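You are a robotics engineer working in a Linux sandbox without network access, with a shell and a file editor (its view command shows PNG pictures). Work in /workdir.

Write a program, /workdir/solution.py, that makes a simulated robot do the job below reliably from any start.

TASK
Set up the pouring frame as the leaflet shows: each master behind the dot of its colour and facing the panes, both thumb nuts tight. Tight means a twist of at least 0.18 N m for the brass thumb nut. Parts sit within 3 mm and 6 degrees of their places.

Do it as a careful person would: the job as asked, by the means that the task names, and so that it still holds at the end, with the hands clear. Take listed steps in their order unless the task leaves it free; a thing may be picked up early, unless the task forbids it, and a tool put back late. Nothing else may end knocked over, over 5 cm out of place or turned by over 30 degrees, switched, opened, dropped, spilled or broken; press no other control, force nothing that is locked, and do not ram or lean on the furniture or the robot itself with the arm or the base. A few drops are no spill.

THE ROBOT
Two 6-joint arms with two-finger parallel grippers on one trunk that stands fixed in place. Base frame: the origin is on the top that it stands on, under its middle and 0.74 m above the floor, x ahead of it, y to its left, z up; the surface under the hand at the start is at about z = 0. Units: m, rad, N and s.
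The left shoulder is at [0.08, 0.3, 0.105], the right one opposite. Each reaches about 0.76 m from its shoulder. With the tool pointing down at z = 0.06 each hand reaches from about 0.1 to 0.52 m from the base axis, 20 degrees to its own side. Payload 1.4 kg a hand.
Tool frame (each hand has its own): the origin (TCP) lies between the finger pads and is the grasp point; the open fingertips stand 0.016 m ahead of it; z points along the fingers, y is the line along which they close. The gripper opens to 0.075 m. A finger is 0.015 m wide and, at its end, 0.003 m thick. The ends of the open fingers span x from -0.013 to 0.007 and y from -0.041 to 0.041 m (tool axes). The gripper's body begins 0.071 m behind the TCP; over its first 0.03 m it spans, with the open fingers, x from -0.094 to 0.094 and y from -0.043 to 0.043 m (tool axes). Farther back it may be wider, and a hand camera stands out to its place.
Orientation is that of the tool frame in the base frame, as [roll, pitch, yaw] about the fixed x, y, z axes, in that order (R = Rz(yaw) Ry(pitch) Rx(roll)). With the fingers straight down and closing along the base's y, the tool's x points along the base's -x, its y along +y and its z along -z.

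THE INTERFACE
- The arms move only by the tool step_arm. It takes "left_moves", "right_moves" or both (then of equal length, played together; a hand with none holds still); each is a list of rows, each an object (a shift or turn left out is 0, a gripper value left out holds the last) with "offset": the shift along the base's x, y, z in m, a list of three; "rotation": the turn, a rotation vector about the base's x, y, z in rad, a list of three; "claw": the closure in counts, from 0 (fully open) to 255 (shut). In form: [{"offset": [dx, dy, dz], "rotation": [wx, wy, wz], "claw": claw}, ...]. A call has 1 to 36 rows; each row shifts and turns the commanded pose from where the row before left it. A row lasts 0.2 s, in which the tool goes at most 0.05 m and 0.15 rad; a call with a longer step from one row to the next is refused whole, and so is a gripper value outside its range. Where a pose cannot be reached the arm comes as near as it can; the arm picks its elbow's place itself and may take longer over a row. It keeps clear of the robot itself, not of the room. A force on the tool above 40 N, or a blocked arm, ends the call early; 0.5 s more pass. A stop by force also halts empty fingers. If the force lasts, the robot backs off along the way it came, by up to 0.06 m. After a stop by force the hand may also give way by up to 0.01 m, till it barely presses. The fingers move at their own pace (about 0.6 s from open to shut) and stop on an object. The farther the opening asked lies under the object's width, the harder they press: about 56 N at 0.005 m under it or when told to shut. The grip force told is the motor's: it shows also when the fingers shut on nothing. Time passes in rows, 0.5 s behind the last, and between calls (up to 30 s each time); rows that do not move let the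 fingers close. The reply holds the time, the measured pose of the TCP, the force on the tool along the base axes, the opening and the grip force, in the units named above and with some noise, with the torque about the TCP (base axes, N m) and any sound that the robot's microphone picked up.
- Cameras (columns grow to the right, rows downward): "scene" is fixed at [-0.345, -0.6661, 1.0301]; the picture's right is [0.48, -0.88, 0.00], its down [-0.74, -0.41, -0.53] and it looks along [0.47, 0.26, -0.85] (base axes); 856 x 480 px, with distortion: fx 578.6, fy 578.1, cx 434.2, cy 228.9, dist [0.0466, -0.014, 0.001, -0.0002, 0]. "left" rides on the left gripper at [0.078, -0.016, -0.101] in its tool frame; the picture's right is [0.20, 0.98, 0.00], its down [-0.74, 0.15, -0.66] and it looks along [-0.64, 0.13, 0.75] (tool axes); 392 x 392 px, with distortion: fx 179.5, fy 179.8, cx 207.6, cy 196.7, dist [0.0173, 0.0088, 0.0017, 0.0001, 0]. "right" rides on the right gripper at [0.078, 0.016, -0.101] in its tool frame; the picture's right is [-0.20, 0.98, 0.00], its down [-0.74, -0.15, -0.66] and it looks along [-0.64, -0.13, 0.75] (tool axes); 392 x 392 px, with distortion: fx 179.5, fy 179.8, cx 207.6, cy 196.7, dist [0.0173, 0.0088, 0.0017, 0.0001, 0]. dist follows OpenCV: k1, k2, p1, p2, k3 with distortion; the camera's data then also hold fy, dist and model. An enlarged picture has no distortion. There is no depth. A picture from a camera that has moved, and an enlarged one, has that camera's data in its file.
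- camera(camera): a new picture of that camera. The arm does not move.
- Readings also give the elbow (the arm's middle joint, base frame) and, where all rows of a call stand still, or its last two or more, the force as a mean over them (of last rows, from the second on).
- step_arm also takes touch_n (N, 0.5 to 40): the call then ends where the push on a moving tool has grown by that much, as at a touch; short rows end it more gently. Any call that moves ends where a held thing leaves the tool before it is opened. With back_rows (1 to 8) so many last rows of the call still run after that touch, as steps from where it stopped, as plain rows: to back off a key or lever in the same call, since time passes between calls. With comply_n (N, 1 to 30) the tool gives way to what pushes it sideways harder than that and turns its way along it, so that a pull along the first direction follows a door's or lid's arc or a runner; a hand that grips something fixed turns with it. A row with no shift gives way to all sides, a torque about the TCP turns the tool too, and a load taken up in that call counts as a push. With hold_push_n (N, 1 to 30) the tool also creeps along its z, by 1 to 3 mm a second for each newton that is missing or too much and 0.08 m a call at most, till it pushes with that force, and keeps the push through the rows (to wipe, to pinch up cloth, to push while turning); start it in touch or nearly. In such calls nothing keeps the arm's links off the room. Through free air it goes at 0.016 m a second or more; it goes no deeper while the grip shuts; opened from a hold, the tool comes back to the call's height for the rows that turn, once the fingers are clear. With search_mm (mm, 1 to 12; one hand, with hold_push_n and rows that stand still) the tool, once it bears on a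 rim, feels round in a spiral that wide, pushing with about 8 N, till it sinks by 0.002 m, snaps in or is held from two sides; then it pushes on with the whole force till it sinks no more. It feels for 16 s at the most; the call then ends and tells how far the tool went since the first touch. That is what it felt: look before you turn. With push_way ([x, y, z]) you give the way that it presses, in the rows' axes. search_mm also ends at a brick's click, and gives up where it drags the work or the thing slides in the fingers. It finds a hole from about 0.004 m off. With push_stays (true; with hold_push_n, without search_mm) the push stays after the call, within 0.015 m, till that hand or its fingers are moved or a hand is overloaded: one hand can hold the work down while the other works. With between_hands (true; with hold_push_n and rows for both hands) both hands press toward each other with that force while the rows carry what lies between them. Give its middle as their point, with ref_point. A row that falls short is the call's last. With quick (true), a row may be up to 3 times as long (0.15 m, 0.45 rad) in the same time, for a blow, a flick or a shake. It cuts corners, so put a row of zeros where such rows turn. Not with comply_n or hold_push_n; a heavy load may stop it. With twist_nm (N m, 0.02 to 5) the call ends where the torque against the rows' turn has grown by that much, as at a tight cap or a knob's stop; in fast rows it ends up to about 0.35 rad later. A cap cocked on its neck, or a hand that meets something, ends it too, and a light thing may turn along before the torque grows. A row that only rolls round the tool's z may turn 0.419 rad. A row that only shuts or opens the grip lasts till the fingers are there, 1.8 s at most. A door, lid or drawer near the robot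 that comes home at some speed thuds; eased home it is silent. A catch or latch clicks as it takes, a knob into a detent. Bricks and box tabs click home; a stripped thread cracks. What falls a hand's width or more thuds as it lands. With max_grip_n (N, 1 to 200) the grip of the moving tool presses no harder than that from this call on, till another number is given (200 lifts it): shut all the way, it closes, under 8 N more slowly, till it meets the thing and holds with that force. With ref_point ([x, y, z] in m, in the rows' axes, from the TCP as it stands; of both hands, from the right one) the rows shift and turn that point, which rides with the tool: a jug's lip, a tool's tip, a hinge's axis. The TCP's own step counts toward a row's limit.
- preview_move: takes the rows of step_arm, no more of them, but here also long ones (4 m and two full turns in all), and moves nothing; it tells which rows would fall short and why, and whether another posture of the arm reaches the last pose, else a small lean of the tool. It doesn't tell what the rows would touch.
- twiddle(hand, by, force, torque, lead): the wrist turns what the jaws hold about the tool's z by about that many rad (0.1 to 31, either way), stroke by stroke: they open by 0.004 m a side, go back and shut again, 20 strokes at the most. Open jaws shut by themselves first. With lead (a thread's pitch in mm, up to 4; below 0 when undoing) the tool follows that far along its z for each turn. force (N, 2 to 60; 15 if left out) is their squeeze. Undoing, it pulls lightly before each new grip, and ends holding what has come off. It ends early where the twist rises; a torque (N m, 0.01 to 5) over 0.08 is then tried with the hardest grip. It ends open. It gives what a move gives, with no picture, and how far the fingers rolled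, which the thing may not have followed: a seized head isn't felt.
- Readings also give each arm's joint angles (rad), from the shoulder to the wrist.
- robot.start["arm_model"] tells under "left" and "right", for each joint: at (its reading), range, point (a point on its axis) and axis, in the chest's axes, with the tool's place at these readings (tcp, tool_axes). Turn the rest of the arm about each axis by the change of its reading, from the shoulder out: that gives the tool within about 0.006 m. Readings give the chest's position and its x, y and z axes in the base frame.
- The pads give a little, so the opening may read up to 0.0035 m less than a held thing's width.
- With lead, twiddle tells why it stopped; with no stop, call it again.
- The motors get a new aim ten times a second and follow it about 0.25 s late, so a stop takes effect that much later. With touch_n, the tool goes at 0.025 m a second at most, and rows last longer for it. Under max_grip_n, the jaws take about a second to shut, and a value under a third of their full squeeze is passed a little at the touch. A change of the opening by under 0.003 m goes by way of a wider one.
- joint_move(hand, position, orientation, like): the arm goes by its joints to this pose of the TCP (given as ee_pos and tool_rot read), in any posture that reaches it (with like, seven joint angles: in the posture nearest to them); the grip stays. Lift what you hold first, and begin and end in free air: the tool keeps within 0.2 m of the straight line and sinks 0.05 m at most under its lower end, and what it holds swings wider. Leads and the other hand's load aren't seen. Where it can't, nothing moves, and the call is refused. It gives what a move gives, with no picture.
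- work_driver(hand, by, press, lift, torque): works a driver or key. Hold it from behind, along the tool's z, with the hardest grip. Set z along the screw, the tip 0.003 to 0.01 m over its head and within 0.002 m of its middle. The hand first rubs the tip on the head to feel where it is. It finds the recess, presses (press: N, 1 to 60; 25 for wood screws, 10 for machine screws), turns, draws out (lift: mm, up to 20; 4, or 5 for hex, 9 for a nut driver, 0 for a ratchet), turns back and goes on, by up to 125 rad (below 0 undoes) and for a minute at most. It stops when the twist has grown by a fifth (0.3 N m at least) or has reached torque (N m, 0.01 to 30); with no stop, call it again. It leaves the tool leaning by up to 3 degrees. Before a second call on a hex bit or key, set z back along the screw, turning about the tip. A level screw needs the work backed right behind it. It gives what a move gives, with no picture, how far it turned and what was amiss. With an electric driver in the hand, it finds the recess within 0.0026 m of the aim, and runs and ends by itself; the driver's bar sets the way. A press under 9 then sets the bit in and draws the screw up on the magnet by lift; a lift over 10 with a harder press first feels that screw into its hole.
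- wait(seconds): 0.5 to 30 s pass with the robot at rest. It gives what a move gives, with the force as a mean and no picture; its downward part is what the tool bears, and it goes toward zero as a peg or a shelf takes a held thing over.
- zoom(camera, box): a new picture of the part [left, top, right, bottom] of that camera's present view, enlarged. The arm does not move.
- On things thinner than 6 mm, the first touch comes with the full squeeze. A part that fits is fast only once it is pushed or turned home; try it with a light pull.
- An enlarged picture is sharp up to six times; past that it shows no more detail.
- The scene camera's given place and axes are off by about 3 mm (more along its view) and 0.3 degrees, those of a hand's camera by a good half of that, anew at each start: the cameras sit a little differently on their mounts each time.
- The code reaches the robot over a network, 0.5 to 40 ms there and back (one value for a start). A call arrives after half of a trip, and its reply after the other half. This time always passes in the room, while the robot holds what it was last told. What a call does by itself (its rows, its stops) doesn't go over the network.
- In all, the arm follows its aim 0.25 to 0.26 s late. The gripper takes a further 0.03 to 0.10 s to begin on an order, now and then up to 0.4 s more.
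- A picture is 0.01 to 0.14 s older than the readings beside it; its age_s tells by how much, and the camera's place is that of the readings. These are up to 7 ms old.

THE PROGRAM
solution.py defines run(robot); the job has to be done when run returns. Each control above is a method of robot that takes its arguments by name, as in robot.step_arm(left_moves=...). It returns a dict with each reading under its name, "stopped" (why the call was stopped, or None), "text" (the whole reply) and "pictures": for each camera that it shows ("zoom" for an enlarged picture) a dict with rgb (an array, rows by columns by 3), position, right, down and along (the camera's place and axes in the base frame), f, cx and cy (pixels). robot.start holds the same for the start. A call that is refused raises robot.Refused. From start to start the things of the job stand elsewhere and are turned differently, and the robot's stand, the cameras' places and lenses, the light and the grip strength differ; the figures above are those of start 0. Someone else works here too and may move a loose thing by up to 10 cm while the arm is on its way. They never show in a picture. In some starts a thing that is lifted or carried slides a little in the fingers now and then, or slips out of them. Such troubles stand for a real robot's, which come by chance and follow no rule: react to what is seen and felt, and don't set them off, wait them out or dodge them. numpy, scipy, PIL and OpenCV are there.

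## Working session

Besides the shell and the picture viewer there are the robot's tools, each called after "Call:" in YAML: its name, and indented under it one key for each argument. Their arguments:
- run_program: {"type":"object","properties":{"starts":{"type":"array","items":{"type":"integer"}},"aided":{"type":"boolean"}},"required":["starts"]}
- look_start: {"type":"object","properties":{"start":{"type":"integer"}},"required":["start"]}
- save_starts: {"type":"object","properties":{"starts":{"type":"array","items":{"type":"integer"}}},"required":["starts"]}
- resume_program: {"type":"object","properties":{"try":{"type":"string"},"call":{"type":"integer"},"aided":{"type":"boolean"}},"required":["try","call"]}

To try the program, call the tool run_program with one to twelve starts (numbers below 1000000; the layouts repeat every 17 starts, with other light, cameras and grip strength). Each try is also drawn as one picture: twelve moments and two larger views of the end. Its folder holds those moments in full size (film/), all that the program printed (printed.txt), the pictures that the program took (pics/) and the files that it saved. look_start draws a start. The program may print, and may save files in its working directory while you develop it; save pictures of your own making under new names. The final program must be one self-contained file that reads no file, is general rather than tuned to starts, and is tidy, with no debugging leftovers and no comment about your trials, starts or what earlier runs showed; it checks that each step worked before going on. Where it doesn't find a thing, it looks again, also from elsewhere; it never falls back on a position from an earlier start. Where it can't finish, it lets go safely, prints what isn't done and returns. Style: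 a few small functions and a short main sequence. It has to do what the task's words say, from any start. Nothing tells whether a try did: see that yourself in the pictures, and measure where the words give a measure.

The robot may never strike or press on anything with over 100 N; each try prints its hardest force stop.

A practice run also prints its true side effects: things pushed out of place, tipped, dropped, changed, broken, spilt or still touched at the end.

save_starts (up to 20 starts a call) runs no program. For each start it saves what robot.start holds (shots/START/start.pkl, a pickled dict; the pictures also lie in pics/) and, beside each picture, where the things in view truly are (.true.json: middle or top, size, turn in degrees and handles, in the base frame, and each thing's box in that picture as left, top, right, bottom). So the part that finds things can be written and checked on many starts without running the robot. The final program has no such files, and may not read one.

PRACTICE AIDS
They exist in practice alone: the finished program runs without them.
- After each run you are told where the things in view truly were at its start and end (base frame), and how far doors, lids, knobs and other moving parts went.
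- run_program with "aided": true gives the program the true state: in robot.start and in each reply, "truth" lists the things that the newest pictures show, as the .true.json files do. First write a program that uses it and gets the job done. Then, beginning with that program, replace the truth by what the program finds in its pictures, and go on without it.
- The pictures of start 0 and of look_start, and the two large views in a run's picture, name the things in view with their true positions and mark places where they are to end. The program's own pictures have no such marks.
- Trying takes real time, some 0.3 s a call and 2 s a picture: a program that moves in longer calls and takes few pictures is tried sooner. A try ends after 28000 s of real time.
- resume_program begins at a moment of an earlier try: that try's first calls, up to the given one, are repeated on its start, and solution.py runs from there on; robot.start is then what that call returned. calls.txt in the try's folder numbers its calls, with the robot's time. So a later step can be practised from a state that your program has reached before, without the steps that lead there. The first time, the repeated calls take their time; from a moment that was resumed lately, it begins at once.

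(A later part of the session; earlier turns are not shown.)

```bash
cd /workdir; cat dev/c_shapes.py dev/d_kin.py
```

```text
CELLS, WALLS, GROOVES, STUDS = (75, 25, -25, -75), (50, 0, -50), (14.4, -14.4), (109, -109)
DOTS, DECK, PILLAR_TOP, PLATE_TOP, THREAD_TOP, STUD_TOP = -31, 16, 86, 96, 101.5, 112
MASTER_HOLES, DIVIDER_SLOTS, PANE_SLOTS = (66, 22, -22, -66), (-55, 0, 55), (-20.8, 20.8)


def frame_shape():
    loops = [ring(7, DECK, DOTS, y) for y in CELLS] + [ring(5.35, DECK, 0, y) for y in CELLS]
    loops += [rect(13.4, 4.4, DECK, 0, y) for y in WALLS]
    half = [(21.7, 118.9), (21.7, 97.2), (18.2, 97.2), (18.2, 105.4), (10.6, 105.4), (10.6, 97.2)]
    lines, covers = [], []
    for s in (1, -1):
        loops += [outline([(x, s * y) for x, y in half + [(-x, y) for x, y in half[::-1]]], 85.8),
                  ring(2, STUD_TOP, 0, s * 109, 12)]
        lines += [box([x], [s * y], (18, 85)) for x in (-21.8, 21.8) for y in (97.1, 119)]
        covers += [box((-21.7, 21.7), (s * 97.2, s * 118.9), (DECK, 85.8)), lathe([(3, 86), (3, 111.5)], 0, s * 109, 8)]
    return Shape([box((-41.7, 41.7), (-127.8, 127.8), (0, 15.7))], loops, lines, covers)


def master_shapes():
    stem = lathe([(1.5, 0), (2, 0.6), (2, 18)], n=8)
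    band = [np.vstack([slab(disc(11.1, 28.7), 4.4), slab(disc(11.55, 28.7), 2.4)]), stem]
    rim, bore = disc(11.8, 28.7), disc(8.9, 28.7)
    thick, inner = (np.interp(p[:, 1], (17.4, 28.7, 40), (2.3, 2.1, 5)) for p in (rim, bore))
    signet = [np.vstack([slab(rim, thick), box((-4.2, 4.2), (-5.2, 5.2), [41.2])]), stem]
    stone = [slab(disc(11.1, 28.7), 2), lathe([(2.8, 39.3), (5.15, 45.5), (3.8, 47)], n=8), stem]
    a = np.linspace(-1.4, 2.3, 12)
    lobes = [np.r_[np.c_[6.4 + 6.5 * np.sin(a), 32.3 + 6.5 * np.cos(a)], [(1.1, 18)]] * (s, 1) for s in (1, -1)]
    return {"gold": Shape(band, [face(disc(9.8, 28.7), x) for x in (-4.4, 4.4)]),
            "silver": Shape(signet, [face(bore, inner), face(bore, -inner)]),
            "copper": Shape(stone, [face(disc(9.75, 28.7), x) for x in (-2, 2)]),
            "teal": Shape([stem], lines=[face(lobe, x) for lobe in lobes for x in (-2.95, 2.95)],
                          covers=[slab(np.r_[lobe, [(0, 18)]], 2.95) for lobe in lobes])}


FRAME, MASTERS = frame_shape(), master_shapes()
FORMER = Shape([lathe([(3.3, 0), (4, 0.7), (4, 7)]), lathe([(7.95, 6.9), (7.95, 15.9), (4.85, 22)])], [ring(3.53, 22)])
NUT = Shape([lathe([(8, 0), (8, 6)]), lathe([(12.9, 5.9), (12.9, 14.9), (12.15, 16)])], [ring(3.3, 16), ring(12.15, 16)])
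DIVIDER = Shape([box((-2.75, 2.75), (-11.8, 11.8), (0.2, 79.8))])
PANE = Shape([box((-1.8, 1.8), (-102.8, 102.8), (0.2, 69.8))], clear=True)
PLATE = Shape([box((-21.7, 21.7), (-118.7, 118.7), (0.2, 9.75))],
              [rect(10, 17, 10, 0, y) for y in CELLS] + [ring(3.45, 10, 0, y) for y in STUDS], clear=True,
              covers=[box(xs, ys, (0.2, 9.75)) for xs, ys in [((s * 10, s * 21.7), (-92, 92)) for s in (1, -1)]
                      + [((-21.7, 21.7), ys) for ys in ((-118.7, -92), (-58, -42), (-8, 8), (42, 58), (92, 118.7))]])
MASTER_BOARD = Shape([box((-45.9, 45.9), (-90, 90), (0, 13.9))],
                     [ring(r, 14, x, y) for y in MASTER_HOLES for x, r in ((-24.2, 4.6), (24.2, 3.2))])
DIVIDER_BOARD = Shape([box((-84.9, 84.9), (-27.85, 27.85), (0, 14.9))])
PANE_BOARD = Shape([box((-36.85, 36.85), (-110.9, 110.9), (0, 14.9))])
BOARDS = {"master board": MASTER_BOARD, "divider board": DIVIDER_BOARD, "pane board": PANE_BOARD}

FINGER = Shape(covers=[np.vstack([box((x, 6.2), (0, t), [z]) for x, t, z in rows]) for rows in (
    [(-5.5, 2.6, 15.5), (-29.3, 7.4, -12.1), (-38.4, 11.8, -22.6)],
    [(-38.4, 11.8, -22.6), (-64, 20, -41), (-93, 25, -51), (-93, 28, -62)])])
FINGER_EDGE = np.array([(6.15, 52.71, -30.84), (6.19, 44.89, -12.12), (6.24, 40.06, 14.46), (6.24, 37.5, 14.46),
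                        (-6.44, 37.5, 14.18), (-38.41, 38.88, -22.59)]) * MM
OPEN_FINGERS = Shape(lines=[FINGER_EDGE, FINGER_EDGE * [1, -1, 1]])


# ---------------------------------------------------------------- how each kind of part is handled

PINCH = shift(z=11 * MM)
FLATWISE, STEEP = (0, 0, 90), (60, 75, 90, 105, 120)


def grips(width, floor, closing="y", lean=30, places=(0,), cost=0.0):
    """Ways to hold a part across its width, the fingertips down to floor: (tool pose on the part, width, cost)."""
    ways = []
    for a, along in itertools.product(np.arange(-lean, lean + 1, 7.5) * DEG, places):
        spot = shift(along * MM, 0, (floor + 4.5 * np.cos(a) + 6 * abs(np.sin(a))) * MM)
        tool = flat(0, 0, np.pi / 2 if closing == "x" else 0) @ spot @ pose(turn([0, np.pi + a, 0])) @ inv(PINCH)
        ways.append((tool, width * MM, cost + a ** 2 + (along / 50) ** 2))
    return ways


def all_round(width, waist, closing=(0, 0, 0), angles=np.arange(0, 181, 7.5), cost=0.0):
    """Ways to hold a fallen part across its waist, at these angles to its axis; where it lies low, with the pads' end
    or corner. The fingers close along its y, turned by the closing angles."""
    centre = pose(turn(np.array(closing) * DEG), UP * waist * MM)
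    spots = [(0, 0), (0, 1.5), (0, 3)] + [(s * x, z) for s in (1, -1) for x, z in ((2, 1.5), (3.5, 2.5), (4.5, 3.3))]
    return [(centre @ pose(turn([0, np.pi + a * DEG, 0]) @ turn(UP * flip)) @ inv(PINCH @ shift(x * MM, 0, z * MM)),
             width * MM, cost + abs(x) + 2 * z) for a in angles for flip in (0, np.pi) for x, z in spots]


def master(name, ways, width, waist, thickness, rest):
    """A master that has fallen is held across its ring, either way, or is moved by its stem."""
    rescues = all_round(width, waist) + all_round(thickness, waist, FLATWISE) + all_round(4, 7, angles=STEEP)
    rescues += [way for a in (50, -50) for way in all_round(23, waist, (a, 0, 0), STEEP)] * (name != "teal")
    return Kind(MASTERS[name], 9, 2, ways, (rest,), rescues)


class Kind:
    """sink: how far it goes into its place; turns: in how many ways it can be turned there; rests: the tilts at which
    it can lie on the table; rescues: its grips when it has fallen over."""

    def __init__(self, shape, sink, turns, ways, rests=(), rescues=()):
        self.shape, self.sink, self.grips, self.rests, self.rescues = shape, sink * MM, ways, rests, rescues or ways
        self.turns = np.array([flat(0, 0, 2 * np.pi * k / turns) for k in range(turns)])
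        self.round, small = turns > 2, shape.points.max() < 0.05
        # A round part can be taken a little askew, as it comes straight between the pads; a former drops into its hole so.
        sways = swung(np.eye(4), act(ways[0][0], PINCH[:3, 3]), (1, 0, 0), (0, -15, 15) if self.round else (0,))
        leans = swung(np.eye(4), UP * 1.5 * MM, (0, 1, 0), (0, -7.5, 7.5, -15, 15) if shape is FORMER else (0,))
        self.approaches, self.drops = (np.vstack([self.turns @ T for T in tilts]) for tilts in (sways, leans))
        self.play = (spread((1.5, 1.5, 5), 0.7) if self.round else spread((3, 3, 5), 0.5) if small
                     else spread((0.7, 1.5, 0.4), (0.5, 1, 0.5)))
        self.slack = spread((0.7, 0.15, 0.5), (0.2, 0.4, 0.2)) if shape is PANE else spread((0.7, 2, 0.5), (1.5, 0.4, 1.5))


KINDS = {
    "former": Kind(FORMER, 7, 24, grips(16, 8.5, lean=45), (0, 90, 117, 180),
                   all_round(16, 12) + all_round(16, 15, cost=4) + all_round(22, 11, (90, 0, 0), STEEP)),
    "gold": master("gold", grips(9, 27, "x", 45) + grips(23, 23, cost=1), 23, 28.7, 9, 90),
    "silver": master("silver", grips(11, 28, "x", 45) + grips(23, 23, cost=1), 23, 28.7, 8, 87),
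    "copper": master("copper", grips(10, 35, "x", 45, cost=1) + grips(22, 23), 22, 28.7, 6, 86),
    "teal": master("teal", grips(6, 25, "x", 45) + grips(26, 27, cost=1), 26, 32.3, 6, 90),
    "divider": Kind(DIVIDER, 10, 2, grips(6, 62, "x", 45) + grips(24, 64, lean=45, cost=8), (0, 90),
                    all_round(24, 70) + all_round(6, 70, FLATWISE) + all_round(24, 40, angles=STEEP) + all_round(24, 10, angles=STEEP)),
    "pane": Kind(PANE, 70, 2, grips(4, 57, "x", 45, (-75, -68, -32, -25, -18, 18, 25, 32, 68, 75))),
    "plate": Kind(PLATE, 26, 2, grips(44, 1.8, "x", places=(-25, 0, 25)), (0,)),
    "nut": Kind(NUT, 10.5, 24, grips(26, 4), (0, 50, 90, 104, 180), all_round(26, 11)),
}
COUNTS = {"former": 4, "divider": 3, "pane": 2, "nut": 2}


# ---------------------------------------------------------------- the arm's geometry, from its own base

BASES = {"left": np.array([0.06, 0.3, 0.0]), "right": np.array([0.06, -0.3, 0.0])}
UPPER_ARM, FOREARM, CRANK, WRIST, SHOULDER_OUT, SHOULDER_UP = 0.264, 0.2522, 0.2405, 0.074, 0.02, 0.105
PALM_TO_TCP = np.array([0.044, 0.0, 0.1661])
LOWEST = np.array([-2.583, -1.536, CRANK + 0.25, -1.536, -1.535, -2.059])
HIGHEST = np.array([2.583, 2.059, 3.054, 1.536, 1.535, 2.059])
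MASSES = np.array([1.3, 1.0, 0.45, 0.35, 0.7])


def forward(q):
    """For joint angles (..., 6): the tool's pose, the places of four joints from the shoulder on, and their axes."""
    a = np.moveaxis(np.asarray(q, float), -1, 0)[..., None]
    out = np.concatenate([np.cos(a[0]), np.sin(a[0]), 0 * a[0]], -1)
    across = np.cross(UP, out)
    upper, fore, last = (np.sin(b) * out + np.cos(b) * UP for b in (a[1], a[1] + a[2] - CRANK, a[1] + a[2] + a[3]))
    places = np.cumsum([SHOULDER_OUT * out + SHOULDER_UP * UP, UPPER_ARM * upper, FOREARM * fore, WRIST * last], 0)
    normal = np.cross(across, last)
    z = np.cos(a[4]) * last - np.sin(a[4]) * across
    x = np.cos(a[5]) * normal + np.sin(a[5]) * np.cross(z, normal)
    R = np.stack([x, np.cross(z, x), z], -1)
    return pose(R, places[3] + R @ PALM_TO_TCP), places, (across, across, across, normal)


def inverse(T):
    """Joint angles for tool poses; a pose out of reach gives a straight elbow."""
    R = T[..., :3, :3]
    palm = T[..., :3, 3] - R @ PALM_TO_TCP
    yaw = np.arctan2(palm[..., 1], palm[..., 0])
    c, s = np.cos(yaw)[..., None], np.sin(yaw)[..., None]
    out, across, up = c * R[..., 0, :] + s * R[..., 1, :], c * R[..., 1, :] - s * R[..., 0, :], R[..., 2, :]
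    pitch = np.arctan2(out[..., 2], up[..., 2]) % (2 * np.pi)
    normal = np.cos(pitch)[..., None] * out - np.sin(pitch)[..., None] * up
    r = np.hypot(palm[..., 0], palm[..., 1]) - WRIST * np.sin(pitch) - SHOULDER_OUT
    h = palm[..., 2] - WRIST * np.cos(pitch) - SHOULDER_UP
    bend = np.arccos(np.clip((r * r + h * h - UPPER_ARM ** 2 - FOREARM ** 2) / (2 * UPPER_ARM * FOREARM), -1, 1))
    lift = np.arctan2(r, h) - np.arctan2(FOREARM * np.sin(bend), UPPER_ARM + FOREARM * np.cos(bend))
    return np.stack([yaw, lift, bend + CRANK, pitch - lift - bend - CRANK, -np.arcsin(np.clip(across[..., 2], -1, 1)),
                     np.arctan2(-normal[..., 1], normal[..., 0])], -1)


def leeway(q):
    """How far the joints are from their nearest limit."""
    return np.minimum(q - LOWEST, HIGHEST - q).min(-1)


def gravity_torques(q):
    T, places, axes = forward(q)
    centres = [*(places[:-1] + places[1:]) / 2, places[3], T[..., :3, 3] + T[..., :3, :3] @ (-0.039, 0, -0.096)]
    levers = [sum(m * (c - place) for m, c in zip(MASSES[k:], centres[k:])) for k, place in enumerate(places)]
    return np.stack([9.81 * (np.cross(UP, lever) * axis).sum(-1) for lever, axis in zip(levers, axes)], -1)


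class Calibration:
    """Where the tool truly is at given readings: joint offsets, flex under gravity, and a tilt and shift of the base."""

    USUAL = np.r_[np.zeros(6), np.array([0.05, 0.05, 0.3, 0.8, 0, -0.5]) * DEG, np.zeros(9)]
    SIZES = np.r_[np.array([3, 1, 1.5, 3, 2, 2, 0.03, 0.1, 0.2, 0.4, 0.3, 0.5]) * DEG, np.array([20, 20, 8]) * MM,
                  np.full(3, 0.2 * DEG), np.full(3, 0.5 * MM)]

    def __init__(self, base):
        self.base, self.sightings = base, []
        self.adopt(np.zeros(len(self.SIZES)))

    def adopt(self, x):
        self.x, e = x, self.USUAL + x * self.SIZES
        self.offsets, self.flex = e[:6], e[6:10]
        self.stand, self.hand = pose(turn([*e[10:12], 0]), self.base + e[12:15]), nudge(np.eye(4), e[15:])

    def bend(self, q):
        return self.offsets + (self.flex * gravity_torques(q)) @ np.eye(6)[1:5]

    def tool(self, q):
        return self.stand @ forward(q + self.bend(q))[0] @ self.hand

    def joints(self, T):
        q = inverse(inv(self.stand) @ T @ inv(self.hand))
        return q - self.bend(q - self.bend(q))

    def learn(self, q, T, doubt):
        """Takes in that the tool was seen at T, with that covariance, while the joints read q."""
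        self.sightings.append((q, T, np.linalg.cholesky(inv(doubt + spread(0.15, 0.7))).T))
        self.refit()

    def refit(self):
        qs, Ts, weights = (np.array(column) for column in zip(*self.sightings))

        def misses(x):
            self.adopt(x)
            return np.r_[(weights @ offset(Ts, self.tool(qs))[..., None]).ravel(), x]

        self.adopt(least_squares(misses, self.x, loss="soft_l1", f_scale=2, max_nfev=8).x)
```

```bash
cd /workdir; cat dev/k_main.py
```

```text
# ---------------------------------------------------------------- the job

ATTEMPTS, MOVES = 6, 40


def leaflet(room):
    """The parts in the leaflet's order, each with its seats on the frame."""
    yield "former", [shift(0, y * MM, 9 * MM) for y in CELLS]
    for colour, y in zip(room.dots, CELLS):
        yield colour, [shift(0, y * MM, 22 * MM)]
    yield "divider", [flat(0, y * MM, np.pi / 2, 6 * MM) for y in WALLS]
    yield "pane", [shift(x * MM, 0, DECK * MM) for x in GROOVES]
    yield "plate", [shift(z=PILLAR_TOP * MM)]
    yield "nut", [shift(0, y * MM, THREAD_TOP * MM) for y in STUDS]


def open_steps(room):
    """The parts that the frame still lacks, each with its free places."""
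    steps = [(name, [Place(room.frame, seat, KINDS[name].sink) for seat in seats]) for name, seats in leaflet(room)]
    return [(name, list(filter(room.is_free, places))) for name, places in steps if any(map(room.is_free, places))]


def free_homes(room, part):
    """The empty places on the part's board; a master's hole takes it turned any way."""
    homes = [t.home for t in room.things if isinstance(t, Part) and t.home and part.home and t.home.holder is part.home.holder]
    return [Place(home.holder, home.seat @ flat(0, 0, yaw * DEG), home.sink) for home in homes if room.is_free(home)
            for yaw in (range(0, 180, 20) if part.name in MASTERS else [0])]


def bare_spots(room, part):
    """Spots in the middle of the table that are seen to have room for the part."""
    arm = room.nearest_arm(part.pose[:3, 3])
    travel(room, arm, lookouts(room, arm, MIDDLE)[0])
    view, reach = arm.view(), int((norm(part.shape.points - part.shape.middle, axis=1).max() + 0.02) / CELL)
    table = from_above(view, arm.eye, table_tints(view, arm.eye), [TABLE_TINT], 0)
    bare = cv2.erode(cv2.medianBlur(table.astype(np.float32), 3), np.ones((2 * reach + 1,) * 2)) > 0.4
    return sorted(GROUND[::8, ::8][bare[::8, ::8]], key=lambda spot: norm(spot - MIDDLE))[:120]


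def stop_overs(room, part):
    """Places to set a part down between two grips, in groups: on its board, and on the table in each way it can lie."""
    yield free_homes(room, part)
    tilts = [tilt for tilt in part.kind.rests if -100 < tilt - tilt_of(part.pose) / DEG < 45 and tilt < 180]
    spots = bare_spots(room, part) if tilts else []
    for tilt in tilts:
        yield [Place(None, flat(*spot[:2], yaw_of(room.frame.pose) + 2.4 * k * part.fallen) @ part.shape.resting(0, 0, 0, tilt), 0.0)
               for k, spot in zip(range(160), itertools.cycle(spots))]


def detour(room, part, takes, places):
    """The best stop-over, with the costs of the grips to it; where none leads on to a place, the most upright one."""
    kind, leading, others = part.kind, [], []
    for stops in filter(None, stop_overs(room, part)):
        tilt = tilt_of(stops[0].pose)
        ways, goals = (kind.rescues, places + free_homes(room, part)) if tilt > DEG else (kind.grips, places)
        onward = np.min([give_costs(room, part, goal, ways) for goal in goals], 0)
        for stop in itertools.takewhile(lambda _: len(leading) < 12, stops):
            costs = give_costs(room, part, stop, part.grips, takes)
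            if np.isfinite(costs.min()):
                further = take_costs(room, part, stop.pose, kind.turns, ways, onward).min()
                others.append((costs + 100 * tilt, stop))
                leading += [(costs + further, stop)] * int(np.isfinite(further))
        if leading:
            break
    if not (leading or others and part.fallen):
        raise Trouble("no hand can bring the %s to its place" % part.name)
    return min(leading or others, key=lambda option: option[0].min())


def next_move(room, parts, places):
    """Matches parts to places, a fallen part first, and gives the best move: (part, place, arm, grip)."""
    parts = [part for part in parts if part.fallen][:1] or parts
    ways = parts[0].grips
    takes = np.array([take_costs(room, part, part.pose, part.approaches, ways) for part in parts])
    usable = np.where(np.isfinite(takes).any(0), 0, np.inf)
    gives = np.array([give_costs(room, parts[0], place, ways, usable) for place in places])
    least = np.minimum((takes[:, None] + gives[None]).min((2, 3)), 99)
    i, j = min(zip(*linear_sum_assignment(least)), key=lambda pair: least[pair])
    costs, place = takes[i] + gives[j], places[j]
    if np.isinf(costs.min()):
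        i = takes.min((1, 2)).argmin()
        costs, place = detour(room, parts[i], takes[i], places)
    a, g = np.unravel_index(costs.argmin(), costs.shape)
    return parts[i], place, room.arms[a], ways[g]


def confirm(room, arm, part):
    """Checks that a part stands where it was put."""
    if not (is_seen(room, arm, part, 5 * MM) or is_seen_from_above(room, arm, part)):
        part.lose()
        raise Trouble("the %s is not where it was put" % part.name)


def fit_next(room):
    """Moves the next part to a free place, or to a stop-over; one that does not stand true in the frame is set anew."""
    for name, places in open_steps(room)[:1]:
        parts = [part for part in room.named(name) if part.known and part.holder is not room.frame]
        if not parts:
            raise Trouble("a %s is not found" % name)
        for _ in range(3):
            part, place, arm, grip = next_move(room, parts, places)
            pick(room, arm, part, grip)
            put_in(room, arm, place)
            confirm(room, arm, part)
            if part.holder is not room.frame or name in ("plate", "nut") or part.stands_true():
                break
            part.anchor, parts, places = part.seat, [part], [place]


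def empty_hands(room):
    """Lifts the hands clear, and takes what they still hold back to where it came from."""
    for arm in room.arms:
        arm.follow(room.clear_above(arm, arm.pose, 0.0, arm.width), pace=0.008, trust=0.0)
        if arm.load:
            put_in(room, arm, arm.load.haunts[0])


def persist(room, step, *args):
    """Does a step; after a trouble, empties the hands, looks again for what is in doubt, and tries in another posture,
    if need be with less room for the hand."""
    for attempt in range(ATTEMPTS):
        room.margin = MARGIN - max(attempt - 1, 0) * 0.8 * MM
        try:
            if attempt:
                empty_hands(room)
                look_again(room)
            step(room, *args)
            break
        except Trouble as trouble:
            if attempt == ATTEMPTS - 1:
                raise
            print("Trying again, as %s." % trouble)
            for arm in room.arms:
                arm.mishaps.append(arm.q)
    for arm in room.arms:
        arm.mishaps.clear()


def assemble(room):
    for _ in range(MOVES):
        if not open_steps(room):
            return
        persist(room, fit_next)
    raise Trouble("the parts do not come to stand in their places")


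def set_down(room):
    """Lowers what a hand still holds until it rests, lets it go, and parks the arms."""
    for arm in room.arms:
        if arm.load:
            lower(arm, shift(z=-act(arm.load.pose, arm.load.shape.points)[:, 2].min()) @ arm.load.pose, 5 * MM)
            let_go(arm, arm.width + JAW_ROOM)
    park(room, room.arms)


def stand_clear(room):
    for step in (empty_hands, set_down):
        try:
            step(room)
        except Trouble as trouble:
            print("The hands could not be cleared as planned, as %s." % trouble)


def run(robot):
    room = Room(robot)
    try:
        for arm in room.arms:
            wake(arm)
        get_bearings(room)
        persist(room, survey)
        assemble(room)
        for nut in room.named("nut"):
            persist(room, tighten, nut)
        print("The pouring frame is set up.")
    except Trouble as trouble:
        lacking = ["%d x %s" % (len(places), name) for name, places in open_steps(room)] + ["master colours"] * (not room.dots)
        print("Stopped, as %s. Not done: %s." % (trouble, ", ".join(lacking + ["tightening the nuts"])))
    stand_clear(room)
```

```bash
cd /workdir; cat dev/g_plan.py dev/h_hands.py
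```

```text
# ---------------------------------------------------------------- keeping clear, choosing grips and routes

def padded(points, pad):
    return np.c_[points, np.broadcast_to(pad, len(points))]


def hand_points():
    """Points on one finger and on the rest of the hand, each with the room it needs."""
    finger = np.vstack([FINGER.blocks[0].skin(4 * MM), FINGER.blocks[1].skin(11 * MM)])
    body = [box((-94, 6), (-43, 43), (-62, -90)), np.r_[box([6], (-25, 25), (-78, -90)), box([94], (-28, 28), (-94, -120))]]
    return (padded(finger, np.clip(-0.06 * finger[:, 2], 0, None)),
            np.vstack([padded(Block(b).skin(16 * MM), 7 * MM) for b in body]
                      + [padded(box([-44], [0], (-110, -140)), 42 * MM)]))


FINGER_POINTS, BODY_POINTS = hand_points()
BODY_CORNERS = BODY_POINTS[ConvexHull(BODY_POINTS[:, :3]).vertices, :3]
TABLE = box((-900, 900), (-1500, 1500), (-900, 0))
POLE = [box((-200, 65), (-75, 75), (0, 80)), box((-200, 30), (-110, 110), (80, 200)),
        box((-300, -20), (-200, 200), (200, 600))]
ARM_BASE = [box((-55, 55), (-55, 55), (0, 140)), box((-45, 45), (-110, 110), (0, 60))]
LINK, HAND = box((-75, 75), (-75, 75), (-20, 320)), box((-100, 100), (-50, 50), (-220, 16))
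PARKED = {"left": np.array([1.9, -0.3, 1.8, 1.2, 0, 0]), "right": np.array([-1.9, -0.3, 1.8, 1.2, 0, 0])}
MARGIN, BRUSHING = 0.3 * MM, -4 * MM
CARRYING = np.array([(-0.1, 1.45, 1.2), (-0.4, 1.6, 1.3), (0.0, 1.2, 1.2), (-0.6, 1.6, 1.35)])


def box_gaps(points, pads, boxes):
    """For sets of points (N, P, 3): the least distance from each set to each box (pose, corners), up to 4 cm."""
    gaps = np.full((len(points), len(boxes)), 0.04)
    low, high = (points - pads[:, None]).min(1), (points + pads[:, None]).max(1)
    points = np.moveaxis(points, 2, 0).astype(np.float32)
    for k, (T, corners) in enumerate(boxes):
        extent = act(T, corners)
        near = ((low < extent.max(0) + 0.04) & (high > extent.min(0) - 0.04)).all(1)
        if near.any():
            B = inv(T @ shift(*(corners.min(0) + corners.max(0)) / 2)).astype(np.float32)
            out = np.abs(np.tensordot(B[:3, :3], points[:, near], 1) + B[:3, 3, None, None])
            out -= np.ptp(corners, axis=0)[:, None, None] / 2
            gaps[near, k] = np.minimum((out.max(0) - pads).min(1), 0.04)
    return gaps


def arm_boxes(arm):
    """An arm's links and hand as boxes: it stays where it is while it holds something, and else it is parked."""
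    q = arm.q if arm.load else PARKED[arm.name]
    links = [pose(turn(UP * q[0]) @ turn([0, pitch, 0]), place) for pitch, place in zip((q[1], q[1] + q[2] - CRANK), forward(q)[1])]
    return [(arm.truth.stand @ T, LINK) for T in links] + [(arm.truth.tool(q), HAND)]


class Room:
    """The things found so far, and what else the arms must keep clear of."""

    def __init__(self, robot):
        self.scene, self.arms = Camera(robot, "scene"), [Arm(robot, name) for name in BASES]
        self.frame = Thing("frame", FRAME)
        self.things = [self.frame] + [Thing(name, shape) for name, shape in BOARDS.items()]
        self.things += [Part(name) for name in KINDS for _ in range(COUNTS.get(name, 1))]
        for name, slots, z in (("divider", DIVIDER_SLOTS, 4), ("pane", PANE_SLOTS, 5)):
            for part, x in zip(self.named(name), slots):
                part.lodge(shift(x * MM, 0, z * MM), self.named(name + " board")[0])
        for name, y in zip(MASTERS, MASTER_HOLES):
            self.named(name)[0].lodge(shift(24.2 * MM, y * MM, 5 * MM), self.named("master board")[0])
        self.back, self.dots, self.green, self.margin = 0.44, [], 0.0, MARGIN

    def named(self, name):
        return [t for t in self.things if t.name == name]

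    def others(self, *left_out):
        return [t for t in self.things if t.known and t not in left_out]

    def is_free(self, place):
        return not any(t.holder is place.holder and norm((t.anchor - place.seat)[:3, 3]) < 6 * MM for t in self.others())

    def slabs_under(self, point, margin):
        """Those of the frame, the boards and the loose plate that lie at that place."""
        return [t for t in self.others() if t.name in SLAB_TINTS and t.holder is None
                and (np.abs(act(inv(t.pose), point))[:2] < t.shape.points.max(0)[:2] + margin).all()]

    def floors(self, point):
        """The heights on which something may lie at that place."""
        return [0.0] + [t.shape.solids[0].points[:, 2].max() for t in self.slabs_under(point, 8 * MM)]

    def riders(self, thing):
        """The dividers or panes that stand in a board; they count to its outline."""
        return [t for t in self.things if t.holder is thing and thing.name == t.name + " board"]

    def screens(self, thing, T=None):
        """The shapes and poses of the known things that may hide this one, were it at T."""
        return [(t.shape, T @ t.seat if t.holder is thing and T is not None else t.pose)
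                for t in self.others(thing, *self.riders(thing)) if t.sure or t.holder is thing]

    def other_arm(self, arm):
        return self.arms[1 - self.arms.index(arm)]

    def nearest_arm(self, point):
        return min(self.arms, key=lambda arm: norm(point - BASES[arm.name]))

    def gaps(self, arm, q, width, load=None, left_out=None):
        """For joint angles (N, 6): the arm's distances to all things, and how far it reaches behind the work."""
        jaws = [(FINGER_POINTS + (0, width / 2, 0, 0)) * (1, s, 1, 1) for s in (1, -1)]
        cloud = np.vstack(jaws + [BODY_POINTS] + ([] if load is None else [padded(act(load.seat, load.shape.skin), 0)]))
        joints = act(arm.truth.stand, forward(q)[1])
        points = np.concatenate([act(arm.truth.tool(q), cloud[:, :3]), np.swapaxes(joints[1:], 0, 1)], 1)
        pads = np.r_[cloud[:, 3], 0.055, 0.05, 0.045]
        boxes = [(np.eye(4), corners) for corners in [TABLE] + POLE] + arm_boxes(self.other_arm(arm))
        boxes += [(a.truth.stand, corners) for a in self.arms for corners in ARM_BASE]
        boxes += [(t.pose, corners) for t in self.others(arm.load, left_out) for corners in t.shape.boxes]
        upper, hand = (joints[1] - joints[0])[:, None], points[:, :-3:7] - joints[0][:, None]
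        along = np.clip((hand * upper).sum(2, keepdims=True) / UPPER_ARM ** 2, 0, 1)
        own = (norm(hand - along * upper, axis=2) - pads[:-3:7]).min(1) - 0.045
        behind = (points[..., 0] + pads - 0.25 * points[..., 2]).max(1) - self.back
        return np.c_[box_gaps(points, pads, boxes), own], behind

    def costs(self, arm, poses, rise, width, part, margin):
        """How awkward it is to stand at each tool pose and to rise from there; infinite where the margin is lacking."""
        T = poses.reshape(-1, 4, 4)
        cost, low = np.full(len(T), np.inf), act(T, BODY_CORNERS)[..., 2].min(1)
        ok = np.flatnonzero((low > 0) & (T[:, 2, 2] < 0))
        q = arm.truth.joints(T[ok])
        spare = np.minimum(leeway(q), leeway(arm.truth.joints(shift(z=rise) @ T[ok]))) - 0.05
        within = np.flatnonzero(spare > max(20 * min(margin, 0), -0.04))
        for k in (within[first:first + 300] for first in range(0, len(within), 300)):
            gaps, behind = self.gaps(arm, q[k], width, left_out=part)
            cost[ok[k]] = (np.where(gaps > margin, 8 * np.exp(-gaps / (2.5 * MM)), np.inf).sum(1)
                           + 8 * np.exp(-gaps[:, 1:11].min(1) / (6 * MM))
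                           + 3 * np.exp(-spare[k] / 0.07) + np.logaddexp(0, behind / (8 * MM))
                           + np.logaddexp(0, (0.05 - low[ok[k]]) / (10 * MM)))
        for mishap in arm.mishaps:
            cost[ok] += 12 * np.exp(-norm((q - mishap) * (3, 3, 3, 2, 2, 0.7), axis=1) ** 2)
        return cost.reshape(poses.shape[:-2])

    def clear_above(self, arm, T, least, width):
        """Joint angles straight above T, at least that high, where the hand and its load are well clear."""
        heights = least + np.arange(12) * 0.01
        q = arm.truth.joints(shift(z=heights) @ T)
        gaps = self.gaps(arm, q, width, arm.load)[0].min(1)
        merit = np.minimum(gaps, 0.025) - 0.05 * heights
        return q[np.where(np.minimum.accumulate(leeway(q)) > 0.05, merit, -1 - heights).argmax()]

    def way(self, arm, corners):
        """A way through these joint angles: (its cost, its corners, its points, their distances to all things)."""
        path = np.vstack([np.linspace(a, b, int(norm((b - a) * (2, 2, 2, 1, 1, 1)) / 0.07) + 2)[1:]
                          for a, b in zip(corners, corners[1:])])
        gaps, behind = self.gaps(arm, path, arm.width, arm.load)
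        risk = 10 * np.exp(-gaps.min(1) / (5 * MM)) + 0.3 * np.logaddexp(0, behind / (8 * MM))
        return risk.sum() + 0.02 * len(path), corners, path, gaps.min(1)

    def route(self, arm, goal):
        """A clear way to the goal, lifted towards a carrying posture as needed, and the pace for each of its points."""
        ends, rng = np.array([arm.q, goal]), np.random.default_rng(0)
        best = self.way(arm, ends[[0, 0, 1, 1]])
        for share, posture in itertools.product((0.3, 0.6, 1), CARRYING) if best[3].min() < 0.03 else ():
            lifted = ends + share * (np.c_[ends[:, 0], [posture] * 2, (0, 0), ends[:, 5]] - ends)
            best = min(best, self.way(arm, [arm.q, *lifted, goal]), key=lambda way: way[0])
        for _ in range(60):
            if best[3].min() > min(0.02, best[3][0] - 2 * MM, best[3][-1] - 2 * MM):
                break
            varied = np.clip(best[1][1:3] + rng.normal(0, 0.2, (2, 6)) * (rng.random((2, 6)) < 0.4), LOWEST + 0.1, HIGHEST - 0.1)
            best = min(best, self.way(arm, [arm.q, *varied, goal]), key=lambda way: way[0])
        if best[3].min() < min(0, best[3][0] - 1 * MM, best[3][-1] - 1 * MM):
            raise Trouble("no clear way for the %s arm" % arm.name)
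        return best[2], np.clip(best[3], 0.008, 0.04)


# ---------------------------------------------------------------- picking and placing

RAISED = np.array([0, -0.1, 1.45, 1.2, 0, 0])
JAW_ROOM, LET_GO = 14 * MM, 8 * MM
HOPS = [(0, 0), (0, 0), (0, 2), (0, -2), (1.3, 0), (-1.3, 0), (0, 4), (0, -4)]


def wake(arm):
    """Lifts the hand away from the table and parks it; on the way, measures how its camera sits."""
    arm.glide(shift(z=0.03) @ arm.pose)
    views = []
    for goal in (RAISED, PARKED[arm.name]):
        arm.follow(np.linspace(arm.q, goal, 30)[1:])
        views.append(arm.view(act(arm.pose, OPEN_FINGERS.points), 8 * MM))
    find_mount(arm, views)


def move(room, arm, goal):
    """Goes through free air to the joint angles."""
    for _ in range(3):
        if arm.follow(*room.route(arm, goal)):
            return
        if arm.reply["stopped"] and not arm.fell_short:
            break
        if norm(offset(arm.read, forward(goal)[0])[3:]) < 0.02:
            return
    raise Trouble("the %s arm was stopped on its way" % arm.name)


def park(room, arms):
    for arm in arms:
        if np.abs(arm.q - PARKED[arm.name]).max() > 0.15:
            move(room, arm, PARKED[arm.name])


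def travel(room, arm, goal):
    park(room, [room.other_arm(arm)])
    move(room, arm, goal)


def turn_costs(room, arm, part, T, turns, tools, rise, width, margin):
    """What each turn of each tool pose on a part at T costs; one that is askew costs more."""
    return room.costs(arm, T @ turns[:, None] @ tools, rise, width, part, margin) + 100 * (1 - turns[:, 2, 2:3])


def grip_costs(room, part, T, turns, ways, rise, spare, costs):
    """Adds to the costs, for each arm and each grip of a part at T, what its best turn costs."""
    tools, widths, own = (np.array(column) for column in zip(*ways))
    costs = costs + np.tile(own / 2, (len(room.arms), 1))
    for (k, arm), width in itertools.product(enumerate(room.arms), set(widths)):
        alike = (widths == width) & np.isfinite(costs[k])
        if alike.any():
            costs[k, alike] += turn_costs(room, arm, part, T, turns, tools[alike], rise, width + spare, room.margin).min(0)
    return costs


def take_costs(room, part, T, turns, ways, costs=0.0):
    return grip_costs(room, part, T, turns, ways, 0.025, JAW_ROOM, costs)


def give_costs(room, part, place, ways, costs=0.0):
    return grip_costs(room, part, place.pose, part.turns_for(place), ways, place.sink + 0.008, LET_GO, costs)


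def best_turn(room, arm, part, T, turns, tool, rise, width):
    costs = turn_costs(room, arm, part, T, turns, tool, rise, width, BRUSHING)
    if np.isinf(costs.min()):
        raise Trouble("there is no room for the hand at the %s" % part.name)
    return turns[costs.argmin()]


def pick(room, arm, part, grip):
    held, width, _ = grip
    opening = width + JAW_ROOM
    tool = best_turn(room, arm, part, part.pose, part.approaches, held, 0.025, opening) @ held
    over = act(part.pose, part.shape.points)[:, 2].max() - act(part.pose @ tool, (0, 0, 16 * MM))[2] + 8 * MM
    arm.set_jaws(opening)
    travel(room, arm, room.clear_above(arm, part.pose @ tool, over + 0.025, opening))
    for again in (False, True):
        locate(room, arm, part, again)
        arm.settle(shift(z=over) @ part.pose @ tool)
    part.haunts, part.rescued = [Place(part.holder, part.anchor, 11 * MM if part.holder else 0.0)], part.fallen
    arrived = arm.settle(shift(z=2 * MM * part.fallen) @ part.pose @ tool)
    if part.fallen:
        arm.glide(shift(z=-2 * MM) @ part.pose @ tool, pace=0.002, trust=0.0)
    slide = in_plane(arm.pose @ PINCH, arm.pose @ inv(tool), part.pose)
    if not (arrived and arm.shut_on(width)):
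        let_go(arm, opening)
        part.lose()
        raise Trouble("the fingers missed the %s" % part.name)
    arm.load, part.slack = part, part.kind.slack + spread(2, 0.5) * part.fallen
    part.put(slide @ inv(held), arm)
    arm.glide(shift(z=16 * MM) @ arm.pose, pace=0.006)
    arm.follow(room.clear_above(arm, arm.pose, 0.01, arm.width), pace=0.02)
    locate_load(room, arm)


def lower(arm, goal, enough):
    """Pushes the load gently down to its goal, wriggling and rocking where it catches; False if it does not get there."""
    held = inv(arm.load.seat)
    wriggle, left = 0, (arm.pose - goal @ held)[2, 3]
    while wriggle < 4:
        before, lead = left, shift(z=max(left - (9 + wriggle) * MM, -4 * MM)) @ goal
        circle = [nudge(lead, wriggle * np.array([np.cos(a) * DEG * 0.8, 0, 0, np.cos(a) * 1.5 * MM, np.sin(a) * 1.5 * MM, 0]))
                  for a in np.arange(9 if wriggle else 0) * np.pi / 4]
        arm.follow(arm.truth.joints(np.array(circle + [lead]) @ held), pace=0.003, trust=0.0)
        left = (arm.pose - goal @ held)[2, 3]
        if norm((arm.load.pose - goal)[:2, 3]) > 4.2 * MM:
            break
        if left < enough and before - left < 2 * MM:
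            return True
        wriggle = 0 if before - left > 5 * MM or left < 1.5 * MM else wriggle + 1
    return False


def check_former(room, arm, place):
    """Checks that the former under a master's place still stands in its hole."""
    for former in room.named("former"):
        if former.holder is room.frame is place.holder and norm((former.anchor - place.seat)[:2, 3]) < 6 * MM:
            if not is_seen(room, arm, former, 0.0):
                former.lose()
                raise Trouble("a former may be out of its hole")


def put_in(room, arm, place):
    """Takes the load to the place and seats it; where it catches on the rim, looks closer and tries a little to the side."""
    part = arm.load
    turned = best_turn(room, arm, part, place.pose, part.turns_for(place), inv(part.seat), place.sink + 0.008, arm.width + LET_GO)
    travel(room, arm, room.clear_above(arm, place.pose @ turned @ inv(part.seat), place.sink + 0.02, arm.width))
    part.haunts = [part.haunts[0], place]
    enough = min(0.5 * place.sink, 6 * MM) + 8 * MM * tilt_of(turned) if place.holder else 5 * MM
    for hop, (x, y) in enumerate(HOPS):
        aim = turned @ shift(x * MM, y * MM)
        if hop and part.name in MASTERS:
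            check_former(room, arm, place)
        if place.holder and not part.kind.round and (hop or part.rescued or part.shape is PANE):
            watch_load(room, arm, place.holder)
        for height in (9 * MM, 3 * MM + 0.03 * place.sink):
            if place.holder:
                sight(room, arm, place.holder)
            locate_load(room, arm)
            arm.settle(shift(z=place.sink + height) @ place.pose @ aim @ inv(part.seat), 0.7 * MM)
        if lower(arm, place.pose @ aim, enough):
            released = part.pose
            part.put(place.seat @ flat(0, 0, yaw_of(turned)), place.holder)
            part.haunts, part.met = [place], SURE
            part.seen_at(released)
            return let_go(arm, arm.width + 2 * MM + LET_GO)
        arm.glide(shift(z=1.15 * place.sink + 14 * MM) @ place.pose @ aim @ inv(part.seat), pace=0.006, trust=0.0)
    raise Trouble("the %s does not go in" % part.name)


def let_go(arm, opening):
    arm.load = None
    arm.set_jaws(opening)
    arm.glide(shift(z=30 * MM) @ arm.pose, pace=0.008, trust=0.0)


# ---------------------------------------------------------------- turning the nuts

TWIST, PROOF_TWIST = 0.22, 0.28


def widest_stroke(room, nut):
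    """The arm and the tool poses on the nut that make the best clockwise stroke."""
    strokes, turns = [], nut.kind.turns[::-1]
    for arm, (tool, width, cost) in itertools.product(room.arms, nut.kind.grips):
        costs = room.costs(arm, nut.pose @ turns @ tool, 0.02, width + JAW_ROOM, nut, room.margin)
        for first, count in itertools.product(range(len(turns)), range(4, 14)):
            steps = np.arange(first, first + count) % len(turns)
            strokes.append((count / (1 + 0.3 * costs[steps].max() + 3 * cost), arm, turns[steps] @ tool))
    merit, arm, tools = max(strokes, key=lambda stroke: stroke[0])
    if merit == 0:
        raise Trouble("there is no room to turn the nut")
    return arm, tools


def stroke(arm, nut, tools, pace, twist):
    """Grips, turns under a light push, opens and swings back; gives how far it turned if the twist ended it, else None."""
    arm.settle(nut.pose @ tools[0], 1.5 * MM)
    if not arm.shut_on(nut.kind.grips[0][1]):
        let_go(arm, nut.kind.grips[0][1] + JAW_ROOM)
        raise Trouble("the fingers missed the nut")
    arm.follow(arm.truth.joints(shift(z=-4 * MM) @ nut.pose @ tools[1:]), pace, trust=0.0, twist_nm=twist)
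    resisted = "torque" in (arm.reply["stopped"] or "")
    angles = norm(offset(nut.pose @ tools, arm.pose)[:, :3], axis=1)
    arm.set_jaws(nut.kind.grips[0][1] + JAW_ROOM)
    arm.follow(arm.truth.joints(nut.pose @ tools[angles.argmin()::-1]), trust=0.0)
    return angles[0] if resisted else None


def tighten(room, nut):
    """Turns the nut down till a slow stroke meets the proof twist almost at once, and the nut is seen on the plate."""
    nut.put(shift(0, nut.anchor[1, 3], (PLATE_TOP + 1.5) * MM), room.frame)
    arm, tools = widest_stroke(room, nut)
    arm.set_jaws(nut.kind.grips[0][1] + JAW_ROOM)
    travel(room, arm, room.clear_above(arm, nut.pose @ tools[0], 0.035, arm.width))
    sight(room, arm, room.frame)
    arm.settle(shift(z=20 * MM) @ nut.pose @ tools[0])
    ended = None
    for _ in range(400 // len(tools)):
        proving = ended is not None
        sight(room, arm, room.frame)
        ended = stroke(arm, nut, tools, *((0.012, PROOF_TWIST) if proving else (0.04, TWIST)))
        if proving and ended is not None and ended < 30 * DEG:
            nut.tight = height_error(room, arm, nut) < 1 * MM
            break
    let_go(arm, arm.width)
    if not nut.tight:
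        raise Trouble("the nut does not come tight on the plate")
```

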